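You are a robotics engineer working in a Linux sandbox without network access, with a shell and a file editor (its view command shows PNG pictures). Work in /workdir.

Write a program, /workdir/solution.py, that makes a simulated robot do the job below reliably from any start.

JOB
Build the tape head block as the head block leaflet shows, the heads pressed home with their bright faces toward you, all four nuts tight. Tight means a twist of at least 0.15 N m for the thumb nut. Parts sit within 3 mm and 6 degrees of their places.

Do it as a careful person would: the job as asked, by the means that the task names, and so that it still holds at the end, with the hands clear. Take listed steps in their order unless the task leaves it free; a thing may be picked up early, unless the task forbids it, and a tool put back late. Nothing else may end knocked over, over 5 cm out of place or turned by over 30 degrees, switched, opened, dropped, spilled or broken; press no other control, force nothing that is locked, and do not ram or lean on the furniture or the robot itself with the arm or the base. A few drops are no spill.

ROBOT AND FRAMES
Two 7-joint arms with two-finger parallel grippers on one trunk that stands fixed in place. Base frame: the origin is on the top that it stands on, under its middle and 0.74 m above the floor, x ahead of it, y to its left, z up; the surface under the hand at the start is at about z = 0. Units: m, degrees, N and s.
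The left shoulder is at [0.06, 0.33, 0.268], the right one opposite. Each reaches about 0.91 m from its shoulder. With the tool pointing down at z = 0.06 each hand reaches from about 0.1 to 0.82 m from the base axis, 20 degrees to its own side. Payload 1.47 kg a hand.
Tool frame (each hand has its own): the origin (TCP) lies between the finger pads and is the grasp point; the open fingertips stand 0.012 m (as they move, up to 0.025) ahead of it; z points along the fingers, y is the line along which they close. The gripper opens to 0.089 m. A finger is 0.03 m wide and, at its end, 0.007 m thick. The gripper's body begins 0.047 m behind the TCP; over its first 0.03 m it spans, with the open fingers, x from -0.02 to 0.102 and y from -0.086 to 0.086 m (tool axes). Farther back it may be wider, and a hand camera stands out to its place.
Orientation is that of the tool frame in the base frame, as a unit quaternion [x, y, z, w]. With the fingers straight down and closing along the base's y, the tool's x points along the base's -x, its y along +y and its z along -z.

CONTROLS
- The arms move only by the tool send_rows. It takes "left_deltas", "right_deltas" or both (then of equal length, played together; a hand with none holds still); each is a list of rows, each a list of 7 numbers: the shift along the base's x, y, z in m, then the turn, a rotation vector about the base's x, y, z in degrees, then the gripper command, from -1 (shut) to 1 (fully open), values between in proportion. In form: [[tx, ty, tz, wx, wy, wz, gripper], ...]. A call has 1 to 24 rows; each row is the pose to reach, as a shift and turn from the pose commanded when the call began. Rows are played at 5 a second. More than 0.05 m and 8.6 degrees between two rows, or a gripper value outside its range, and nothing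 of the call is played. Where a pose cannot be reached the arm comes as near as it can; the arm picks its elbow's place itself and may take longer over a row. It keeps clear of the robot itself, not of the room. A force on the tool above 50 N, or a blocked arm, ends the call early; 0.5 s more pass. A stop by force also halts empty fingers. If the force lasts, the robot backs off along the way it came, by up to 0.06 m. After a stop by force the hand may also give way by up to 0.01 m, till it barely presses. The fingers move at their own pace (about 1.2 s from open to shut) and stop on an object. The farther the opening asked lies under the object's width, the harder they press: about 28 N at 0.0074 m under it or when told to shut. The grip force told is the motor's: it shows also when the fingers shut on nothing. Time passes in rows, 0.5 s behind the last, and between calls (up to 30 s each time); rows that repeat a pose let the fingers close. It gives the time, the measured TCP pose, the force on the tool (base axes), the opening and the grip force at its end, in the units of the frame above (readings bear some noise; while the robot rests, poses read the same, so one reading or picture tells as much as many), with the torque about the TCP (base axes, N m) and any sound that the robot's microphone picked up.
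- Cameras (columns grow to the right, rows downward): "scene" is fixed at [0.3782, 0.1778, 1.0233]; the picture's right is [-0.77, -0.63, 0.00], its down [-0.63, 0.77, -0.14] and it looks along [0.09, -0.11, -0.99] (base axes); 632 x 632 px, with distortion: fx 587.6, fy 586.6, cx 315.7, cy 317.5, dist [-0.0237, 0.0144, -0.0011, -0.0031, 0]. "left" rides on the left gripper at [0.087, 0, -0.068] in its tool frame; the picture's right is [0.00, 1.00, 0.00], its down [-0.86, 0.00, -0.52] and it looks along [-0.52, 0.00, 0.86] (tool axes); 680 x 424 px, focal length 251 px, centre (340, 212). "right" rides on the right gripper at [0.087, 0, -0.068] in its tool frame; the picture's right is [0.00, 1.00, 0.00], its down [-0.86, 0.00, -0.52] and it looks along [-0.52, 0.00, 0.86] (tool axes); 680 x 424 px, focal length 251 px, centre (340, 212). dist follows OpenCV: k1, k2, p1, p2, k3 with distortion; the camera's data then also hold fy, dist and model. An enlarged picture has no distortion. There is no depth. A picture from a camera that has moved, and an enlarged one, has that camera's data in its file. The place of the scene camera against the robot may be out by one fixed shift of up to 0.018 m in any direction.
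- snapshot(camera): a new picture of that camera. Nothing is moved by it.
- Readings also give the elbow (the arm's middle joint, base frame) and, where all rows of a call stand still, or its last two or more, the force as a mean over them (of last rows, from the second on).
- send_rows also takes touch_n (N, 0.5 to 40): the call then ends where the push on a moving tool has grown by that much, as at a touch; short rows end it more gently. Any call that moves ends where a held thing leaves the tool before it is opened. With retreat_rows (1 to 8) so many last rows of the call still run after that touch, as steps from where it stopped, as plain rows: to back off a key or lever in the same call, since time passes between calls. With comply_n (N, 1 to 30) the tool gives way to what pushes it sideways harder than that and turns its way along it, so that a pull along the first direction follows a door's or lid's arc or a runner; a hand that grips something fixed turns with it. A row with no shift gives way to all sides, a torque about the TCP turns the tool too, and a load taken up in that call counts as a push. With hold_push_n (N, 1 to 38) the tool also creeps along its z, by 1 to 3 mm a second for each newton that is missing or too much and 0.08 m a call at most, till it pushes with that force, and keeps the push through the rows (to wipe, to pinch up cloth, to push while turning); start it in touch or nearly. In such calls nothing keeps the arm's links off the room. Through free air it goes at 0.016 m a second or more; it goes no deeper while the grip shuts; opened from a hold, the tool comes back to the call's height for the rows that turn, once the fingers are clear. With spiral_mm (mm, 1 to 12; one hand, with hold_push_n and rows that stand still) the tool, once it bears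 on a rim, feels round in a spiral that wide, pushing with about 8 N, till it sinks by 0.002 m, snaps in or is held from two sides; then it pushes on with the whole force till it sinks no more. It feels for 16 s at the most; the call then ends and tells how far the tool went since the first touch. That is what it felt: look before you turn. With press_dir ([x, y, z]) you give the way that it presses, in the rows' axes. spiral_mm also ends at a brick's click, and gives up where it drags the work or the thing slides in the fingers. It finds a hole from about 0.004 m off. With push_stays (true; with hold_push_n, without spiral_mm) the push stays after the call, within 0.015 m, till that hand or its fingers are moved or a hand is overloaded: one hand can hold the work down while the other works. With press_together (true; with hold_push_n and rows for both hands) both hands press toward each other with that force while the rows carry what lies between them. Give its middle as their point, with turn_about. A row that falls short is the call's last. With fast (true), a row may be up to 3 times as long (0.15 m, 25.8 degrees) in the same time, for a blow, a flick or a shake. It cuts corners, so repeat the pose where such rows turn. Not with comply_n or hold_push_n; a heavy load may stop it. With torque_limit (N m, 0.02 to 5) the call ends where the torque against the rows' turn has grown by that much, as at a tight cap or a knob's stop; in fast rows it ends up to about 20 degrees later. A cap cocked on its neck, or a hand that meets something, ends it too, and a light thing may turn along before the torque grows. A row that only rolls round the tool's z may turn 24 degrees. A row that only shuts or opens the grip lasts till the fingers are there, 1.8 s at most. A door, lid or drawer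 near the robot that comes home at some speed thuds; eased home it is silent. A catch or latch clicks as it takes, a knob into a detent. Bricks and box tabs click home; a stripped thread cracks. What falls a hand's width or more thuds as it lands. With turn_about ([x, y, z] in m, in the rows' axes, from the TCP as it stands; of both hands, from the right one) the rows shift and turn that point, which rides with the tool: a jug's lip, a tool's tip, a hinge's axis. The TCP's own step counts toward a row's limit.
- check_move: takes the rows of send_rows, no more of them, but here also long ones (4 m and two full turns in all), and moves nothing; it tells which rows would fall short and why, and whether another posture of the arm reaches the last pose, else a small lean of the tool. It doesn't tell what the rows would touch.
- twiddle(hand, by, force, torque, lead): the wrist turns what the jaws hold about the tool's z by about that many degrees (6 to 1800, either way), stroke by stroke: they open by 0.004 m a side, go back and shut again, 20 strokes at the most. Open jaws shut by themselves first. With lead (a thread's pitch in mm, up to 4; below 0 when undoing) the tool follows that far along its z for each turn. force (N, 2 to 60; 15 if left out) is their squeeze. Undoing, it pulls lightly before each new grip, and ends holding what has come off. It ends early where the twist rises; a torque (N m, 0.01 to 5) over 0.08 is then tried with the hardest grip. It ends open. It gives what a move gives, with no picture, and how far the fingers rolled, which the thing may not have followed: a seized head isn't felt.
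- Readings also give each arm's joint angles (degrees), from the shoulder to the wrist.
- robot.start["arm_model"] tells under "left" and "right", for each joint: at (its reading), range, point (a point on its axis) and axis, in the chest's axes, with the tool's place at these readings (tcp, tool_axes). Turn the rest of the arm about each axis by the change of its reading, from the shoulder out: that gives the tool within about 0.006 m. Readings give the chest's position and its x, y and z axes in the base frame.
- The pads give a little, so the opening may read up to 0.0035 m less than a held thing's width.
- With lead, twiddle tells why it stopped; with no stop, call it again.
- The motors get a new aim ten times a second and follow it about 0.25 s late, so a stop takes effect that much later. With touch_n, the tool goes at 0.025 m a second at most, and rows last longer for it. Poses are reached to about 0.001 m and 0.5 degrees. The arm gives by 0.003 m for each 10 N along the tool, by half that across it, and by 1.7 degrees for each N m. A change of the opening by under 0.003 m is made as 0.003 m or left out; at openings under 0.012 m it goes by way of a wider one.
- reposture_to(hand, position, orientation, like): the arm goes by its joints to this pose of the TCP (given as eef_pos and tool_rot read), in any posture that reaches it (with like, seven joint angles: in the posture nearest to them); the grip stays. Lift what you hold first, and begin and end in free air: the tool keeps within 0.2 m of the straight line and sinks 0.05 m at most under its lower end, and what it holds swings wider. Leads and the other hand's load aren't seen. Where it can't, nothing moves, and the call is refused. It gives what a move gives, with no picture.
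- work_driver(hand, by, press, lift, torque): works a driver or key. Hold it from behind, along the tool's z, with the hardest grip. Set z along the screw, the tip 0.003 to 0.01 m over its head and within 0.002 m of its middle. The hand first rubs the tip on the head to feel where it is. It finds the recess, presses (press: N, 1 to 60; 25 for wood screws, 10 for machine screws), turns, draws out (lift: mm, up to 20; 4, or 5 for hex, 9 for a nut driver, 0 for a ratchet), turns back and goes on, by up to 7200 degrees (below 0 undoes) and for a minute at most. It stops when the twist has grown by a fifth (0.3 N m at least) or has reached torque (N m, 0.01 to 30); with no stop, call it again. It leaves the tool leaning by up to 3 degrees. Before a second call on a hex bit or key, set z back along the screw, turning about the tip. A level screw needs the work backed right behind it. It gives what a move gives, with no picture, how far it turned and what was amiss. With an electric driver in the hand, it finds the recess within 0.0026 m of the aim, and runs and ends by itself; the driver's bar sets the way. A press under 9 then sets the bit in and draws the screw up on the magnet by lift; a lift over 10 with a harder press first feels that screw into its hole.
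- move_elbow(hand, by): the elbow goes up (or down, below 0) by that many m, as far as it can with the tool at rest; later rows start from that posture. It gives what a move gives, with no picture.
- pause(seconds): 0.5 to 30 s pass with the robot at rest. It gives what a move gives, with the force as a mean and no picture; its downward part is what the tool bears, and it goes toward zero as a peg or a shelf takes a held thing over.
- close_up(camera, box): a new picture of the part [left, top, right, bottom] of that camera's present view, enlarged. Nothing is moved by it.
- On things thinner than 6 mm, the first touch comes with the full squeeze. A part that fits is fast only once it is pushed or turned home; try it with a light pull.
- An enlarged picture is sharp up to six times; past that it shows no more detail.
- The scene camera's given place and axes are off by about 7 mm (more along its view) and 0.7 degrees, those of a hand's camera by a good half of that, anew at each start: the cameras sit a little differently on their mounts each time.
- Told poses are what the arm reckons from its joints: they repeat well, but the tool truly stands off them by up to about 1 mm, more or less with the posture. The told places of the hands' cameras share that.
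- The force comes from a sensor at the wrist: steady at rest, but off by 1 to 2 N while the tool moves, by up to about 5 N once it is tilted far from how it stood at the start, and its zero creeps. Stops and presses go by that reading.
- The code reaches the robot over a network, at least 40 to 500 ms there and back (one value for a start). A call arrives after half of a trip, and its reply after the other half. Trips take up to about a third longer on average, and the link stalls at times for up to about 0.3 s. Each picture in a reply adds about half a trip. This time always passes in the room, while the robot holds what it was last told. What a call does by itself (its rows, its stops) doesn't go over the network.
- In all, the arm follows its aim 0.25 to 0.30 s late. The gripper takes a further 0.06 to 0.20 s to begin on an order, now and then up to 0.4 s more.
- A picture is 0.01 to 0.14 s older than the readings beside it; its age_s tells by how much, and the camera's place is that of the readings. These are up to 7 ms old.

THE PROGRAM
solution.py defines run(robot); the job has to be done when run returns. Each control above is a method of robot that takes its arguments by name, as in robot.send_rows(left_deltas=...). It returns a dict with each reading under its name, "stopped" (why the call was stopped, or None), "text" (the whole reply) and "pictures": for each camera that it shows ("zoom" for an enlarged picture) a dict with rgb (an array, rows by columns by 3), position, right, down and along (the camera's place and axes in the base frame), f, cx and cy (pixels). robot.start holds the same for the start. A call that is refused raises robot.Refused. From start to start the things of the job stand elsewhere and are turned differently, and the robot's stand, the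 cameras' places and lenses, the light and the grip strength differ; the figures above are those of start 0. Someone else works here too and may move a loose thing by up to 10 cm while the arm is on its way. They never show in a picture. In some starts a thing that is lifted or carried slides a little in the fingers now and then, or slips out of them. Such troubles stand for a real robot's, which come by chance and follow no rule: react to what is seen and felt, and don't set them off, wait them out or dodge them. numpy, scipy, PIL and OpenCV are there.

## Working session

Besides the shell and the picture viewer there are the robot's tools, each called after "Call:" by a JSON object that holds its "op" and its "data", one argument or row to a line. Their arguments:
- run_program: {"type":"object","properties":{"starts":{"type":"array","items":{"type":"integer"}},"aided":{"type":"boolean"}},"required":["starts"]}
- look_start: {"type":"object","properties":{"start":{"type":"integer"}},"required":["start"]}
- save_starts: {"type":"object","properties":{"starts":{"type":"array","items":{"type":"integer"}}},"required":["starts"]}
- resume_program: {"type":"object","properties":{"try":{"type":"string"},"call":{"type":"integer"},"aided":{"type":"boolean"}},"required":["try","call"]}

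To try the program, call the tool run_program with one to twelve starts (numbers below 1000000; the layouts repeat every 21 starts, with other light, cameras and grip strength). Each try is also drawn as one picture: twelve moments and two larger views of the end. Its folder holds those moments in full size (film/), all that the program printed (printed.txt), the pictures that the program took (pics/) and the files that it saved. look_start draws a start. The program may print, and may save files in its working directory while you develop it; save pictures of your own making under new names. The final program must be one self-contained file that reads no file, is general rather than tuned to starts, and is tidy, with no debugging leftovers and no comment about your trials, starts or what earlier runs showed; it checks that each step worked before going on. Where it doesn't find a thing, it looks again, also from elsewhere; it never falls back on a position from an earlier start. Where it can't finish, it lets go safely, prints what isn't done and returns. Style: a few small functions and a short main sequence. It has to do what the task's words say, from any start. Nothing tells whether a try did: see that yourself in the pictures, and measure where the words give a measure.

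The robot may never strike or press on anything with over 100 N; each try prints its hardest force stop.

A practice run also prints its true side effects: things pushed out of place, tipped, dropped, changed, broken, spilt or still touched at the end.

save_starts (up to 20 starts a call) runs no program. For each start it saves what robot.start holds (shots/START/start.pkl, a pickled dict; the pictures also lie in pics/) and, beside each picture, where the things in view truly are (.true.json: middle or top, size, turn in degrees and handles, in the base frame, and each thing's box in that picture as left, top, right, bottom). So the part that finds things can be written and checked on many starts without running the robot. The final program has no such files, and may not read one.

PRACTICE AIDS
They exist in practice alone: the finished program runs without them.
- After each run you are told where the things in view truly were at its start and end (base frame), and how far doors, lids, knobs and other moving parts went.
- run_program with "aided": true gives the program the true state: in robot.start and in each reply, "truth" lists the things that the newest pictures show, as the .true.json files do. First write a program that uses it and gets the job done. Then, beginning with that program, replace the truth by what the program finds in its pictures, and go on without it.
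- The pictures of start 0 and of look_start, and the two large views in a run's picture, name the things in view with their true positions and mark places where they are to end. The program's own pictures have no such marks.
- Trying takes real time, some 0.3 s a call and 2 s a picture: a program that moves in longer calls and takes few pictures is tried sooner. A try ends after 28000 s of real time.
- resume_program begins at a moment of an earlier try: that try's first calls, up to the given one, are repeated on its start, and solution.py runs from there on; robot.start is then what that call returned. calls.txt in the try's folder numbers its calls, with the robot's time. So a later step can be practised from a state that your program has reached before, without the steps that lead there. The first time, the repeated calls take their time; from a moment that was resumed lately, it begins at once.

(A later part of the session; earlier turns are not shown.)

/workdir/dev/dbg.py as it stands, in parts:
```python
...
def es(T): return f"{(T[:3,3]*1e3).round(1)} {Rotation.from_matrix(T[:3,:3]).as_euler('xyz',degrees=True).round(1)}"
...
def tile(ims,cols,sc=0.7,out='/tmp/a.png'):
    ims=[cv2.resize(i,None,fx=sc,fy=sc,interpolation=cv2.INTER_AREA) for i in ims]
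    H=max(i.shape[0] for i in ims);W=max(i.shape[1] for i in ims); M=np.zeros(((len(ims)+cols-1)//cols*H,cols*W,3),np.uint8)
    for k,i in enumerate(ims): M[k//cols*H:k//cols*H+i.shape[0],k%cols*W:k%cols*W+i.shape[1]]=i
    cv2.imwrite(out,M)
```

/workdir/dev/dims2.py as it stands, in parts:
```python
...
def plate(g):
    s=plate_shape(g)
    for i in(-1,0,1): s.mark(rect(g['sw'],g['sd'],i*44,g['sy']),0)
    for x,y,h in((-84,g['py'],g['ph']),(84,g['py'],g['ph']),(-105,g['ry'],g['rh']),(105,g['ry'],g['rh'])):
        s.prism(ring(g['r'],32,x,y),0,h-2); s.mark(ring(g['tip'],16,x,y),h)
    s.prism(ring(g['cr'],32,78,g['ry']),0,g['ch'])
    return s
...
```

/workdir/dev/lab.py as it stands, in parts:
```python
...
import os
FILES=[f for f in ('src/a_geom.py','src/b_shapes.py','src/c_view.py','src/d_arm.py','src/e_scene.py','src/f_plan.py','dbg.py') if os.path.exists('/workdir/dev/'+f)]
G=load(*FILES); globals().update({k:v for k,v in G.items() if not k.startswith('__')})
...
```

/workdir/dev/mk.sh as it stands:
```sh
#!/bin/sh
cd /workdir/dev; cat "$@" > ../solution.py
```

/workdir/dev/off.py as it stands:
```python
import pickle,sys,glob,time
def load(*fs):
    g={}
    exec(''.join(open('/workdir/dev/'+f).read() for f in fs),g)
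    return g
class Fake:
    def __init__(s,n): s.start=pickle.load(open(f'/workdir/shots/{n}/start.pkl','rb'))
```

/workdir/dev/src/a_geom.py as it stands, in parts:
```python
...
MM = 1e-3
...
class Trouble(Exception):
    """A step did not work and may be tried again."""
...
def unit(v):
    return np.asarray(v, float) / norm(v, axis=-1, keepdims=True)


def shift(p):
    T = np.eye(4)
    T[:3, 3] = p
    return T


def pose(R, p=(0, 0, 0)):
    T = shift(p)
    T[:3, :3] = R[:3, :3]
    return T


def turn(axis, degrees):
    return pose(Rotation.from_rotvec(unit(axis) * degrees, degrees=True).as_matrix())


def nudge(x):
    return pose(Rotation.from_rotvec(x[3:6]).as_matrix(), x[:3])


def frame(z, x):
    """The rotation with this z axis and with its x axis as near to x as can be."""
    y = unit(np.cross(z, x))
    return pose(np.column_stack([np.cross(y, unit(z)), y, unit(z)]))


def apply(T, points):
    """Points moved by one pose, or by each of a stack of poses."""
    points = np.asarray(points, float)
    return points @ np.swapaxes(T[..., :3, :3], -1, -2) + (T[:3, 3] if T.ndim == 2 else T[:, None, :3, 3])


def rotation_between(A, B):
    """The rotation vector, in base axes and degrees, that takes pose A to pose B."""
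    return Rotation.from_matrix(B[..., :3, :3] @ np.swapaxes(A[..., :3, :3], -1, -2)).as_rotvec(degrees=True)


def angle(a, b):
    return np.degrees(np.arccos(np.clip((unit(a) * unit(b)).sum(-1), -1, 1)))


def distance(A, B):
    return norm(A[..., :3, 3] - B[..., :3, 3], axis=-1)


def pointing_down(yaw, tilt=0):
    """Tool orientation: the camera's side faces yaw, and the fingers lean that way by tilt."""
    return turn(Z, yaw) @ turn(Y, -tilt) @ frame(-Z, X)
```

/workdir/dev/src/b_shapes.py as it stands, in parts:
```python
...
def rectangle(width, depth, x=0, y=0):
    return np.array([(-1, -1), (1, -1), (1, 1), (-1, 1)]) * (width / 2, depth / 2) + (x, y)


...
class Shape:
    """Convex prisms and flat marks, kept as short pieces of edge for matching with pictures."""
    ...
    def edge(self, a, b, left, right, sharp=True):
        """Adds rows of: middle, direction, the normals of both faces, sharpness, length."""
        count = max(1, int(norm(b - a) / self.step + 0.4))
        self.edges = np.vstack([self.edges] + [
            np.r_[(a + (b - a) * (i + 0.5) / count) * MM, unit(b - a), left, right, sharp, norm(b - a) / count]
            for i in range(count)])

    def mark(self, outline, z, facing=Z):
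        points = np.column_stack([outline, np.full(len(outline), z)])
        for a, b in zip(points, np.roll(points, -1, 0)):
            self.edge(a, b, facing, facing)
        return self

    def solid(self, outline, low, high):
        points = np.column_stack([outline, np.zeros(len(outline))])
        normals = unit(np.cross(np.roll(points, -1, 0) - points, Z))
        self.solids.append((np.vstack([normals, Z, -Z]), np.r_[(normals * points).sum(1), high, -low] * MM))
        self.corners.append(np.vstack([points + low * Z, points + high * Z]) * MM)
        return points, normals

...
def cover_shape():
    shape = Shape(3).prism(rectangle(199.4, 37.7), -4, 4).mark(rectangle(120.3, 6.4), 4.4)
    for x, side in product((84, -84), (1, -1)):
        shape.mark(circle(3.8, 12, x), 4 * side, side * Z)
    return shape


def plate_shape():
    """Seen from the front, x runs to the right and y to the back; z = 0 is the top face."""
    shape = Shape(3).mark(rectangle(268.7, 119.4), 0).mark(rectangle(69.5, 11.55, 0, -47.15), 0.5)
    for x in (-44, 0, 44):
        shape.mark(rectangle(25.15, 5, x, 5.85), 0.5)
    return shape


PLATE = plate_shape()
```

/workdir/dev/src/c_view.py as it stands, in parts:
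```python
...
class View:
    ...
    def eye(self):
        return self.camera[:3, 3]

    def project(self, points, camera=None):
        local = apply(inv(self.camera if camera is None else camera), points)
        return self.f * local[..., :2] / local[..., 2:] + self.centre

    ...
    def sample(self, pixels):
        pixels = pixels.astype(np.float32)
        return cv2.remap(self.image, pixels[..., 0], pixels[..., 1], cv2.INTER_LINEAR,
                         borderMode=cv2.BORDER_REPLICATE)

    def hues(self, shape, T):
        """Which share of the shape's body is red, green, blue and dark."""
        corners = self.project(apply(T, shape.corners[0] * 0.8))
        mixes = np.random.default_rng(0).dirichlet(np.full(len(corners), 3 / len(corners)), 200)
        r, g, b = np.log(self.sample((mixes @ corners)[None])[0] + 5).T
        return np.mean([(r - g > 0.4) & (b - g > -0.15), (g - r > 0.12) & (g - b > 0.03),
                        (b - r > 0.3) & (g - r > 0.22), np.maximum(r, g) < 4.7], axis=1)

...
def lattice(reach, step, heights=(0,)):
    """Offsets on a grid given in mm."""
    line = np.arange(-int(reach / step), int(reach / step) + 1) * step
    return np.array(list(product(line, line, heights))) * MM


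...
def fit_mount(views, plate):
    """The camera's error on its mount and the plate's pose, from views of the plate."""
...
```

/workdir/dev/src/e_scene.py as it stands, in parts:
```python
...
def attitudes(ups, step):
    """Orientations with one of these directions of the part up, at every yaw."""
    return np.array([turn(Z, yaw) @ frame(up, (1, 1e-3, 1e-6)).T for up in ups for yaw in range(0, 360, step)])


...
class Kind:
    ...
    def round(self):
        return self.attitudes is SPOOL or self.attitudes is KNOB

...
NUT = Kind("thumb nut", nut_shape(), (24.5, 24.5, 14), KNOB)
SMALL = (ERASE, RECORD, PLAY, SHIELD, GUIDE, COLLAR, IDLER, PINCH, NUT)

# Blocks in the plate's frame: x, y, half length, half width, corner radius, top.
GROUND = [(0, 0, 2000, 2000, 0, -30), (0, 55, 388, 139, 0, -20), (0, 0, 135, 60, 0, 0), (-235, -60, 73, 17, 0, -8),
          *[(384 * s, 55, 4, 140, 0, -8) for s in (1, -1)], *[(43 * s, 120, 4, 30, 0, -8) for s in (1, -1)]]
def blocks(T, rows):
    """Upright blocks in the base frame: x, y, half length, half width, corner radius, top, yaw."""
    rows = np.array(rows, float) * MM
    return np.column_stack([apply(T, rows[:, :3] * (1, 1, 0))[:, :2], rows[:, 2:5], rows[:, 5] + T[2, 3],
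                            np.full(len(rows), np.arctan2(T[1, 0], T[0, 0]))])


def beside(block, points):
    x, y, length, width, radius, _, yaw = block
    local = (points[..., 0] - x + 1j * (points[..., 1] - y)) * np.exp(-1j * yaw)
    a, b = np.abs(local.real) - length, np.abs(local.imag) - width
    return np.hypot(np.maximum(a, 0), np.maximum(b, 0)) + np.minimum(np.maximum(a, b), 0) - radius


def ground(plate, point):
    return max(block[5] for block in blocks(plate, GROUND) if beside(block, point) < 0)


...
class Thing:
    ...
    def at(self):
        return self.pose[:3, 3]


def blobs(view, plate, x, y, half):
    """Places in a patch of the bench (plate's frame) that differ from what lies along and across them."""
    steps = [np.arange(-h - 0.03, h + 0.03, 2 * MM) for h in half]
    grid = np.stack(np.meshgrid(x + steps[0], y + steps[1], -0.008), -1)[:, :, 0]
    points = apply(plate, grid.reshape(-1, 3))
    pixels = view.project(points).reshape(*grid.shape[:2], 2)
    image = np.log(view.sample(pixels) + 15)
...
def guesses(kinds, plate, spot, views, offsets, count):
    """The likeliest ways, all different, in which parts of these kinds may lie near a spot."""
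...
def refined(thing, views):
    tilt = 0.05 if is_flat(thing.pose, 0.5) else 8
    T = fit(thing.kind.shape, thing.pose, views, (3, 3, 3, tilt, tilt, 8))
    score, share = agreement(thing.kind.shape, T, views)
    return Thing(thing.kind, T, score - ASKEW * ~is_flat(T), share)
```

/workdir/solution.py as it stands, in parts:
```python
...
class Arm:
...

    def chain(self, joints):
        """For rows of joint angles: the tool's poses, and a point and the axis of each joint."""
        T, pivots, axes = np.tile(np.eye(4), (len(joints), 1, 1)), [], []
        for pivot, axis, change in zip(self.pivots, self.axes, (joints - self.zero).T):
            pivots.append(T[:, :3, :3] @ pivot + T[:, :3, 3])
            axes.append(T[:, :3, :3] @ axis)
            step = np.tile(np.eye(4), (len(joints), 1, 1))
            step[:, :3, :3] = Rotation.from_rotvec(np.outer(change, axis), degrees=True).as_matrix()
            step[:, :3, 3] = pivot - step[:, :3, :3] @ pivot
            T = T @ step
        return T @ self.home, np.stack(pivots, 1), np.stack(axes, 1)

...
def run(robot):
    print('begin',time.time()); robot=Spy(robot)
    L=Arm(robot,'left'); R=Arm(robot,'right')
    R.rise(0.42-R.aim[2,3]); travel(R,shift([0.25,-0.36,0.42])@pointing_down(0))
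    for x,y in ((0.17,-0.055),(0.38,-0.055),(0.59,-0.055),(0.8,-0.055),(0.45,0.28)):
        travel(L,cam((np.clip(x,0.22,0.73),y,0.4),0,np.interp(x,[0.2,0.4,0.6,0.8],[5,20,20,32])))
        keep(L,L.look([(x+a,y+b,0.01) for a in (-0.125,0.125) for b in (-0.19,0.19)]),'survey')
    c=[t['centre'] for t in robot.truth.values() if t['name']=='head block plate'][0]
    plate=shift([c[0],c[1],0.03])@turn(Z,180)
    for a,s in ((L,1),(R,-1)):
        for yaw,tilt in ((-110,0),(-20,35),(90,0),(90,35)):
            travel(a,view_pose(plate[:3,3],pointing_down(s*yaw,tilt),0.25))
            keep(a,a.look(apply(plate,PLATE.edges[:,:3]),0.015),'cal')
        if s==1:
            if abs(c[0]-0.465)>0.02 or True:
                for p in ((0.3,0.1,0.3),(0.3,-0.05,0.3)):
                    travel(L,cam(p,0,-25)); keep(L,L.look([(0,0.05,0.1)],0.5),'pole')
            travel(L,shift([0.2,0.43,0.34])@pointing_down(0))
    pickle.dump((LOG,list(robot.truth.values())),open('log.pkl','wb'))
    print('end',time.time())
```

```bash
cd /workdir/dev; python3 - <<'E'
import re
def sub(f,a,b):
    s=open(f).read(); assert a in s,(f,a); open(f,'w').write(s.replace(a,b))
sub('src/b_shapes.py',"np.full(len(outline), z)])\n        for a, b in zip(points, np.roll(points, -1, 0)):\n            self.edge(a, b, facing","np.broadcast_to(z, len(outline))])\n        for a, b in zip(points, np.roll(points, -1, 0)):\n            self.edge(a, b, facing")
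sub('src/b_shapes.py',"PLATE = plate_shape()","PLATE = plate_shape()\nLEAFLET = Shape(6).mark(rectangle(420, 96.5, 0, 48.25), (0, 0, 265, 265), unit((0, -265, 96.5)))")
sub('src/c_view.py','''        corners = self.project(apply(T, shape.corners[0] * 0.8))
        mixes = np.random.default_rng(0).dirichlet(np.full(len(corners), 3 / len(corners)), 200)
        r, g, b = np.log(self.sample((mixes @ corners)[None])[0] + 5).T
        return np.mean([(r - g > 0.4) & (b - g > -0.15),''','''        hull = cv2.convexHull(self.project(apply(T, shape.corners[0] * 0.8)).clip(0, self.size - 1).astype(np.int32))
        mask = cv2.fillConvexPoly(np.zeros(self.image.shape[:2], np.uint8), hull, 1)
        r, g, b = np.log(self.image[mask > 0] + 5).T
        return np.mean([(r - g > 0.3) & (b - g > -0.15),''')
sub('src/a_geom.py','''def pointing_down(''','''def raised(T, height):
    return shift(height * Z) @ T


def pointing_down(''')
E
cat > src/d_arm.py <<'E'


# ---------------------------------------------------------------- arms

MOUNT = shift((0.087, 0, -0.068)) @ frame((-0.518, 0, 0.855), Y)
FOCAL, PICTURE, FULL_WIDTH = 251.4, np.array([680, 424]), 0.089


def fingertips(width):
    """How far the fingertips stand ahead of the tool's origin at this opening."""
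    return 0.025 - 0.013 * (np.maximum(width - 0.010, 0) / 0.079) ** 2


def finger_shape(width):
    tip, shape = fingertips(width) / MM, Shape()
    for side in (1, -1):
        shape.solid(rectangle(32, 9, 0, side * (width / MM / 2 + 4)), tip - 60, tip + 1)
        shape.solid(rectangle(32, 16, 0, side * (width / MM / 2 + 8)), tip - 60, tip - 16)
    return shape


def hand_balls(width, opening):
    """Balls (x, y, z, radius; tool's frame) for all that the hand sweeps between two openings."""
    tip, inner, outer = fingertips(width) / MM, width / MM / 2, opening / MM / 2
    half = np.array([*product(np.linspace(-15, 15, 5), (inner, outer + 6.5), (tip, tip - 8), [0]),
                     *product((-15, -5, 5, 15), (inner, outer + 14), (tip - 17, tip - 30), [0]),
                     *product((-6, 6), (outer + 8, outer + 30), (-40, -65), [15]),
                     (0, 25, -72, 28), (0, 25, -105, 32)])
    middle = [(0, 0, -150, 45), (0, 0, -200, 48), (55, 0, -80, 18), (92, 0, -74, 22)]
    return np.vstack([half, half * (1, -1, 1, 1), middle]) * MM


class Arm:
    """One arm with its hand camera. Poses are kept in the frame that the cameras agree on."""

    def __init__(self, robot, name, side):
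        self.robot, self.name, self.side = robot, name, side
        model = robot.start["arm_model"][name]
        chest = pose(np.array(robot.start["chest axes"]).T, robot.start["chest position"])
        self.axes, self.pivots = unit(np.array(model["axis"]) @ chest[:3, :3].T), apply(chest, model["point"])
        self.zero, self.limits = np.array(model["at"]), np.array(model["range"])
        self.home = chest @ shift(model["tcp"]) @ frame(model["tool_axes"][2], model["tool_axes"][0])
        self.rest = shift(self.pivots[0] + (0.16, 0.05 * side, 0.15)) @ pointing_down(0)
        self.opening, self.load = FULL_WIDTH, None
        self.mount_error, self.offset, self.bias = np.eye(4), np.zeros(3), np.zeros(3)
        self.read(robot.start)
        self.aim = self.tool.copy()

    def read(self, reply):
        R = Rotation.from_quat(reply[self.name + "_tool_rot"]).as_matrix()
        self.tool = pose(R, np.add(reply[self.name + "_eef_pos"], self.bias))
        self.joints, self.width = np.array(reply[self.name + "_joint angles"]), reply[self.name + "_width"]
        return reply

    def chain(self, joints):
        """For rows of joint angles: the tool's poses, and a point and the axis of each joint."""
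        T, pivots, axes = np.tile(np.eye(4), (len(joints), 1, 1)), [], []
        for pivot, axis, change in zip(self.pivots, self.axes, (joints - self.zero).T):
            pivots.append(T[:, :3, :3] @ pivot + T[:, :3, 3])
            axes.append(T[:, :3, :3] @ axis)
            step = np.tile(np.eye(4), (len(joints), 1, 1))
            step[:, :3, :3] = Rotation.from_rotvec(np.outer(change, axis), degrees=True).as_matrix()
            step[:, :3, 3] = pivot - step[:, :3, :3] @ pivot
            T = T @ step
        return T @ self.home, np.stack(pivots, 1), np.stack(axes, 1)

    def solve(self, goals):
        """Joint angles with the elbow up for each goal, and the degrees they have to spare."""
        out = goals[:, :3, 3] - 0.25 * goals[:, :3, 2] - self.pivots[0]
        joints = np.tile([0.0, 20, 0, 90, 0, 60, 0], (len(goals), 1))
        joints[:, 0] = self.axes[0, 2] * np.degrees(np.arctan2(out[:, 1], out[:, 0]))
        T, _, axes = self.chain(joints)
        roll = Rotation.from_rotvec(rotation_between(T, goals), degrees=True).as_quat()
        joints[:, 6] = np.degrees(2 * np.arctan((roll[:, :3] * axes[:, 6]).sum(1) / (roll[:, 3] + 1e-12)))
        for _ in range(20):
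            T, pivots, axes = self.chain(joints)
            error = np.hstack([goals[:, :3, 3] - T[:, :3, 3], 0.3 * np.radians(rotation_between(T, goals))])
            J = np.concatenate([np.cross(axes, T[:, None, :3, 3] - pivots), 0.3 * axes], 2)
            J[:, 2] = 0
            step = (J @ np.linalg.solve(J.transpose(0, 2, 1) @ J + 1e-4 * np.eye(6), error[..., None]))[..., 0]
            joints += np.degrees(step / np.maximum(1, np.abs(step).max(1, keepdims=True) / 0.3))
            joints[:, 6] = (joints[:, 6] + 180) % 360 - 180
        spare = np.column_stack([joints - self.limits[:, 0] - 12, self.limits[:, 1] - 12 - joints, joints[:, 3] - 34])
        return joints, np.where(norm(error, axis=1) < 0.5 * MM, spare.min(1), -1)

    def links(self, joints):
        """Points along the arm, for rows of joint angles."""
        pivots, t = self.chain(joints)[1], np.linspace(0, 1, 6)[:, None]
        return np.hstack([pivots[:, [a]] * (1 - t) + pivots[:, [b]] * t for a, b in ((1, 2), (3, 4), (4, 6))])[:, 3:]

    def through(self, stations):
        """Rows of joint angles that lead through the stations in steps short enough to play."""
        rows = [stations[:1]]
        for a, b in zip(stations, stations[1:]):
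            T = self.chain(np.linspace(a, b, 21))[0]
            steps = np.r_[distance(T[1:], T[:-1]) / 0.04, norm(rotation_between(T[1:], T[:-1]), axis=1) / 7.5]
            rows.append(np.linspace(a, b, int(20 * steps.max()) + 2)[1:])
        return np.vstack(rows)

    def play(self, path, **options):
        """Follows a list of poses; returns why it was stopped, or None."""
        for start in range(0, len(path), 20):
            poses = path[start:start + 20]
            rows = [[*(T - self.aim)[:3, 3], *rotation_between(self.aim, T), 2 * self.opening / FULL_WIDTH - 1]
                    for T in poses]
            reply = self.read(self.robot.send_rows(**{self.name + "_deltas": np.array(rows).tolist()}, **options))
            self.aim = self.tool.copy() if reply["stopped"] or "hold_push_n" in options else poses[-1].copy()
            if reply["stopped"]:
                return reply["stopped"]
        return None

    def move(self, goal, step=0.03, **options):
        return self.play(line(self.aim, goal, step), **options)

    def rise(self, height):
        return self.move(raised(self.aim, height))

    def grip(self, opening):
        self.opening = float(np.clip(opening, 0, FULL_WIDTH))
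        self.play([self.aim] * 2)

    def look(self, points, margin=0.0):
        """An enlarged view of the points; it also tells where the tool truly stands."""
        points = np.reshape(points, (-1, 3))
        local = apply(inv(self.tool @ MOUNT @ self.mount_error), points)
        depths = np.maximum(local[:, 2:], 0.02)
        pixels = FOCAL * local[:, :2] / depths + PICTURE / 2
        span = np.ptp(pixels, axis=0) + 2 * margin * FOCAL / depths.mean()
        half = PICTURE / 2 * np.clip((span / PICTURE).max(), 1 / 6, 1)
        middle = np.clip((pixels.min(0) + pixels.max(0)) / 2, half, PICTURE - half)
        box = np.r_[middle - half, middle + half].round().astype(int).tolist()
        picture = self.robot.close_up(camera=self.name, box=box)["pictures"]["zoom"]
        told = shift(picture["position"] + self.offset) @ frame(picture["along"], picture["right"])
        tool = told @ inv(MOUNT)
        self.bias = self.bias + (tool - self.tool)[:3, 3]
        self.tool, self.aim = tool, tool.copy()
        return View(picture, told, told @ self.mount_error, points.mean(0), [(finger_shape(self.width), tool)])
E
python3 - <<'E'
def sub(f,a,b):
    s=open(f).read(); assert a in s,(f,a); open(f,'w').write(s.replace(a,b))
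sub('/workdir/dev/src/a_geom.py','''def pointing_down(''','''def line(A, B, step=0.03):
    """Poses on the straight way from A to B, without A."""
    way, spin = (B - A)[:3, 3], rotation_between(A, B)
    count = int(max(1, np.ceil(norm(way) / step), np.ceil(norm(spin) / 8)))
    return [pose(nudge(np.r_[0, 0, 0, np.radians(spin) * t]) @ A, A[:3, 3] + way * t)
            for t in np.arange(1, count + 1) / count]


def pointing_down(''')
E
cat > src/f_room.py <<'E'


class Room:
    """What is known of the bench: the plate, the leaflet, and the parts, loose or fitted."""

    def __init__(self):
        self.plate, self.leaflet, self.loose, self.fitted = None, None, [], []

    def furniture(self):
        if self.plate is None:
            return blocks(np.eye(4), [(0, 0, 2000, 2000, 0, 280)])
        steps = [(0, 96.5, 215, 99.5 - 96.5 * i / 16, 0, 265 * (i + 1) / 16) for i in range(16)]
        return np.vstack([blocks(np.eye(4), ROBOT), blocks(self.plate, GROUND + PINS), blocks(self.leaflet, steps)])

    def obstacles(self, but=None):
        return np.vstack([self.furniture()] + [thing.block() for thing in self.loose + self.fitted if thing is not but])

    def arm_gap(self, arm, joints):
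        """How far the arm's links keep off the furniture, for rows of joint angles."""
        return gap(self.furniture(), arm.links(joints), 0.055)

    def reachable(self, arm, goals):
        joints, spare = arm.solve(goals)
        return np.where(self.arm_gap(arm, joints) > 0, spare, -1)

    def travel(self, arm, goal):
        """Takes the hand to the goal: up as far as needed, across with room to spare, and down."""
        lifts, balls, obstacles = np.array([0, 0.03, 0.06, 0.1, 0.16, 0.25]), arm.balls(), self.obstacles()
        (starts, _), (ends, spare) = (arm.solve(np.array([raised(T, h) for h in lifts])) for T in (arm.aim, goal))
        starts[:, 6] += 360 * np.rint((arm.joints[6] - starts[:, 6]) / 360)
        arrives = distance(arm.chain(starts)[0], np.array([raised(arm.aim, h) for h in lifts])) < 2 * MM
        hub = arm.solve(shift(arm.pivots[0] + (0.35, -0.22 * arm.side, 0.06))[None] @ pointing_down(0))[0]
        ways = product(([], list(hub)), np.flatnonzero(arrives), np.flatnonzero(spare > 0))
        best = (0.002, None, 0, 0)
        for via, i, j in sorted(ways, key=lambda way: 0.25 * len(way[0]) + lifts[way[1]] + lifts[way[2]]):
            joints = arm.through([starts[i], *via, ends[j]])
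            path = arm.chain(joints)[0]
            free = min(ball_gap(obstacles, path, balls).min(), self.arm_gap(arm, joints).min() + 0.012)
            if free > best[0]:
                best = (free, list(path[1:-1]), raised(arm.aim, lifts[i]), raised(goal, lifts[j]))
            if free > 0.015:
                break
        _, across, first, last = best
        if across is None:
            raise Trouble("no free way for the " + arm.name + " hand")
        up, down = (line(A, B) if distance(A, B) else [] for A, B in ((arm.aim, first), (last, goal)))
        if arm.play(up + across + [last] + down) or distance(arm.tool, goal) > 0.008:
            raise Trouble("the " + arm.name + " hand did not get where it was sent")

    def viewpoints(self, arm, spot, count):
        """Tool poses that show a spot slantwise from as many sides as can be."""
        options = list(product(range(0, 360, 30), (-15, 0, 20, 40), (0, 20), (0.19, 0.25, 0.32)))
        goals = np.array([looking(spot, *option) for option in options])
        eyes, (_, tilts, _, ranges) = (goals @ MOUNT)[:, :3, 3], np.transpose(options)
        sight = spot + (eyes - spot)[:, None] * np.linspace(0.2, 1, 17)[:, None]
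        good = (self.reachable(arm, goals) > 3) & (ball_gap(self.obstacles(), goals, arm.balls()) > 0.025)
        good &= gap(self.furniture(), sight, 0) > 0.004
        cost = np.where(good, 10 * ranges + np.abs(tilts) / 100 + np.abs(angle(eyes - spot, Z) - 40) / 12, np.inf)
        cost += 2 * (gap(self.obstacles(), sight, 0) < 0.008)
        for _ in range(count):
            best = cost.argmin()
            if np.isfinite(cost[best]):
                yield goals[best]
            cost += 4 * np.exp(-angle(eyes - spot, eyes[best] - spot) / 25)


def looking(spot, yaw, tilt, above=0, away=0.25):
    """The tool's pose that shows a spot from so far away, so many degrees above the picture's middle."""
    return (shift(spot) @ pointing_down(yaw, tilt) @ pose(MOUNT) @ shift(-away * turn(X, above)[:3, 2]) @ inv(MOUNT))
E
python3 - <<'E'
def sub(f,a,b):
    s=open(f).read(); assert a in s,(f,a); open(f,'w').write(s.replace(a,b))
f='/workdir/dev/src/e_scene.py'
sub(f,'''# Blocks in the plate's frame: x, y, half length, half width, corner radius, top.
''','''# Upright blocks: x, y, half length, half width, corner radius, top; all but ROBOT in the plate's frame.
ROBOT = [(0, 0, 0, 0, 50, 170), (0, 0, 0, 0, 30, 1000), (60, 330, 0, 0, 70, 330), (60, -330, 0, 0, 70, 330)]
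PINS = [(-84, 27, 0, 0, 3, 50), (84, 27, 0, 0, 3, 50), (-105, -31, 0, 0, 3, 39), (105, -31, 0, 0, 3, 39),
        (78, -31, 0, 0, 5, 34)]
''')
sub(f,'''def ground(plate''','''def gap(obstacles, points, radii):
    """For each row of balls, the least distance to any block (up to 5 cm; below 0 inside one)."""
    least = np.full(len(points), 0.05)
    for block in obstacles:
        over = points[..., 2] - block[5]
        near = np.flatnonzero((over - radii).min(1) < least)
        aside, over = beside(block, points[near]), over[near]
        apart = np.hypot(np.maximum(aside, 0), np.maximum(over, 0)) + np.minimum(np.maximum(aside, over), 0)
        least[near] = np.minimum(least[near], (apart - radii).min(1))
    return least


def ball_gap(obstacles, poses, balls):
    return gap(obstacles, apply(poses, balls[:, :3]), balls[:, 3])


def ground(plate''')
sub(f,'''        return self.pose[:3, 3]
''','''        return self.pose[:3, 3]

    def block(self):
        corners = apply(self.pose, np.vstack(self.kind.shape.corners))
        if self.kind.round and abs(self.pose[2, 2]) > 0.98:
            return [*self.at[:2], 0, 0, self.kind.size[0] / 2 * MM, corners[:, 2].max(), 0]
        middle, size, yaw = cv2.minAreaRect(corners[:, :2].astype(np.float32))
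        return [*middle, size[0] / 2, size[1] / 2, 0, corners[:, 2].max(), np.radians(yaw)]
''')
sub(f,'''SMALL = (''','''COVER = Kind("head cover", cover_shape(), (200, 38, 8), attitudes([Z], 2)[:90])
SMALL = (''')
sub('/workdir/dev/src/d_arm.py','''    def chain(self''','''    def balls(self):
        """Balls for the hand as it is, and for what it holds."""
        balls = hand_balls(min(self.width, self.opening), max(self.width, self.opening))
        if self.load is None:
            return balls
        points = apply(self.load.pose, self.load.kind.shape.edges[::7, :3])
        return np.vstack([balls, np.column_stack([points, np.full(len(points), 2 * MM)])])

    def chain(self''')
E
cat > t4.py <<'E'
LOG=[]
_View=View
class View(_View):
    def __init__(s,picture,*a,**k): super().__init__(picture,*a,**k); s.picture=picture
def keep(a,v,tag,**k): LOG.append(dict(tag=tag,arm=a.name,picture=v.picture,width=a.width,joints=a.joints,focus=v.focus,**k))
class Spy:
    def __init__(s,r): s.r=r; s.start=r.start; s.truth={}
    def __getattr__(s,n):
        def f(**k):
            x=getattr(s.r,n)(**k)
            for t in x.get('truth',[]):
                for key in [key for key,u in s.truth.items() if u['name']==t['name'] and norm(np.subtract(u['centre'],t['centre']))<0.012]: del s.truth[key]
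                s.truth[t['name'],round(t['centre'][0],2),round(t['centre'][1],2)]=t
            return x
        return f
def run(robot):
    import time; t0=time.time(); robot=Spy(robot)
    L=Arm(robot,'left',1); R=Arm(robot,'right',-1); room=Room()
    R.rise(R.rest[2,3]-R.aim[2,3]); room.travel(R,R.rest)
    for T in (shift([0.47,0.12,0.42])@pointing_down(-90,35),shift([0.42,-0.05,0.42])@pointing_down(0,25)):
        room.travel(L,T); keep(L,L.look([0.5,-0.1,0],1),'over')
    get=lambda n:[t for t in robot.truth.values() if t['name']==n][0]
    c=get('head block plate')['centre']; plate=room.plate=shift([c[0],c[1],0.03])@turn(Z,180)
    l=get('head block leaflet'); room.leaflet=shift([*l['centre'][:2],0])@turn(Z,180+(l['yaw']+90)%180-90)@shift([0,-0.0965,0])
    V=[]
    for yaw,tilt in ((-110,0),(-20,35),(90,0),(90,35)):
        room.travel(L,looking(plate[:3,3],yaw,tilt)); V.append(L.look(apply(plate,PLATE.edges[:,:3]),0.015)); keep(L,V[-1],'cal')
    L.mount_error,plate=fit_mount(V,plate); room.plate=plate; spots=[]
    for x,y in ((0.295,0.05),(0.085,0.05),(-0.125,0.05),(-0.335,0.05),(0,-0.28)):
        p=apply(plate,[x,y,0]); Rm=pointing_down(0,np.interp(p[0],[0.2,0.4,0.6,0.8],[5,20,20,32]))
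        room.travel(L,pose(Rm,np.array([np.clip(p[0],0.22,0.73),p[1],0.4])-(Rm@MOUNT)[:3,3]))
        v=L.look([(p[0]+a,p[1]+b,0.01) for a in (-0.125,0.125) for b in (-0.19,0.19)]); keep(L,v,'survey',tile=(x,y))
        for spot in blobs(v,plate,x,y,(0.105,0.18)):
            q=apply(inv(plate),spot)
            if abs(q[0])<0.135 and abs(q[1])<0.06 or abs(q[0])<0.1 and abs(q[1]-0.12)<0.03: continue
            g=[refined(t,[v]) for t in guesses(SMALL,plate,spot,[v],lattice(18,1.2),3)]
            if g: spots.append(max(g,key=lambda t:t.score))
    for t in sorted(spots,key=lambda t:-t.score):
        if all(norm((t.at-k.at)[:2])>0.019 for k in room.loose): room.loose.append(t)
    for i,t in enumerate(room.loose[:19]):
        for T in list(room.viewpoints(L,t.at,3)):
            try: room.travel(L,T)
            except Trouble as e: print('TROUBLE',e,t.at,es(T),es(L.tool),L.joints); continue
            keep(L,L.look(t.at,0.036),'inspect',spot=i,rough=(t.kind.name,t.pose,t.score,t.share))
    pickle.dump((LOG,list(robot.truth.values()),L.mount_error,plate),open('log.pkl','wb'))
    print('end',len(room.loose),round(time.time()-t0))
E
sed -i 's/def distance(A, B):/def distance(A, B):/' src/a_geom.py
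./mk.sh src/[a-f]_*.py dbg.py t4.py; python3 - <<'E'
from off import *
globals().update(load('../solution.py'))
r=Fake(0); L=Arm(r,'left',1); R=Arm(r,'right',-1); room=Room()
print(L.solve(np.array([L.rest,shift([0.47,0.12,0.42])@pointing_down(-90,35),shift([0.42,-0.05,0.42])@pointing_down(0,25)])),R.solve(R.rest[None]))
room.plate=shift([0.465,-0.005,0.03])@turn(Z,180); room.leaflet=shift([0.465,-0.235,0])@turn(Z,180)
for p in ((0.1,0,0.02),(0.83,-0.02,0.02),(0.86,-0.1,0.02),(0.79,-0.15,0.02),(0.5,-0.22,0.01),(0.16,-0.13,0.02)):
    t=time.time(); G=list(room.viewpoints(L,np.array(p),3)); d=np.array([(g@MOUNT)[:3,3]-p for g in G])
    print(p,round(time.time()-t,2),norm(d,axis=1).round(2),angle(d,Z).round(),np.degrees(np.arctan2(d[:,1],d[:,0])).round())
E
```

```text
(array([[-17.4067, -54.429 ,   0.    , 125.6597,  -0.0106, 108.7686, -17.3864],
       [ 10.404 , -11.5728,   0.    , 105.8111,  34.8702,  80.5571, -83.8604],
       [ 55.0856,  -2.7285,   0.    ,  95.0107, -21.159 ,  73.8783,  58.5509]]), array([43.3403, 63.1889, 61.0107])) (array([[-17.314 , -54.4204,   0.    , 125.6385,   0.0039, 108.7785, -17.3314]]), array([43.3615]))
(0.1, 0, 0.02) 0.19 [0.19 0.19 0.25] [46. 46. 31.] [  0. -60.  60.]
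(0.83, -0.02, 0.02) 0.19 [0.19 0.19 0.32] [29. 29. 46.] [180. 120. 120.]
(0.86, -0.1, 0.02) 0.19 [0.19 0.19 0.19] [29. 29. 29.] [180. 120. 150.]
(0.79, -0.15, 0.02) 0.18 [0.19 0.25 0.19] [29. 29. 29.] [120. 180. 150.]
(0.5, -0.22, 0.01) 0.18 [0.19 0.25 0.19] [46. 46. 46.] [ 60. 150.  90.]
(0.16, -0.13, 0.02) 0.18 [0.19 0.19 0.19] [46. 46. 31.] [  90.  -30. -150.]
```

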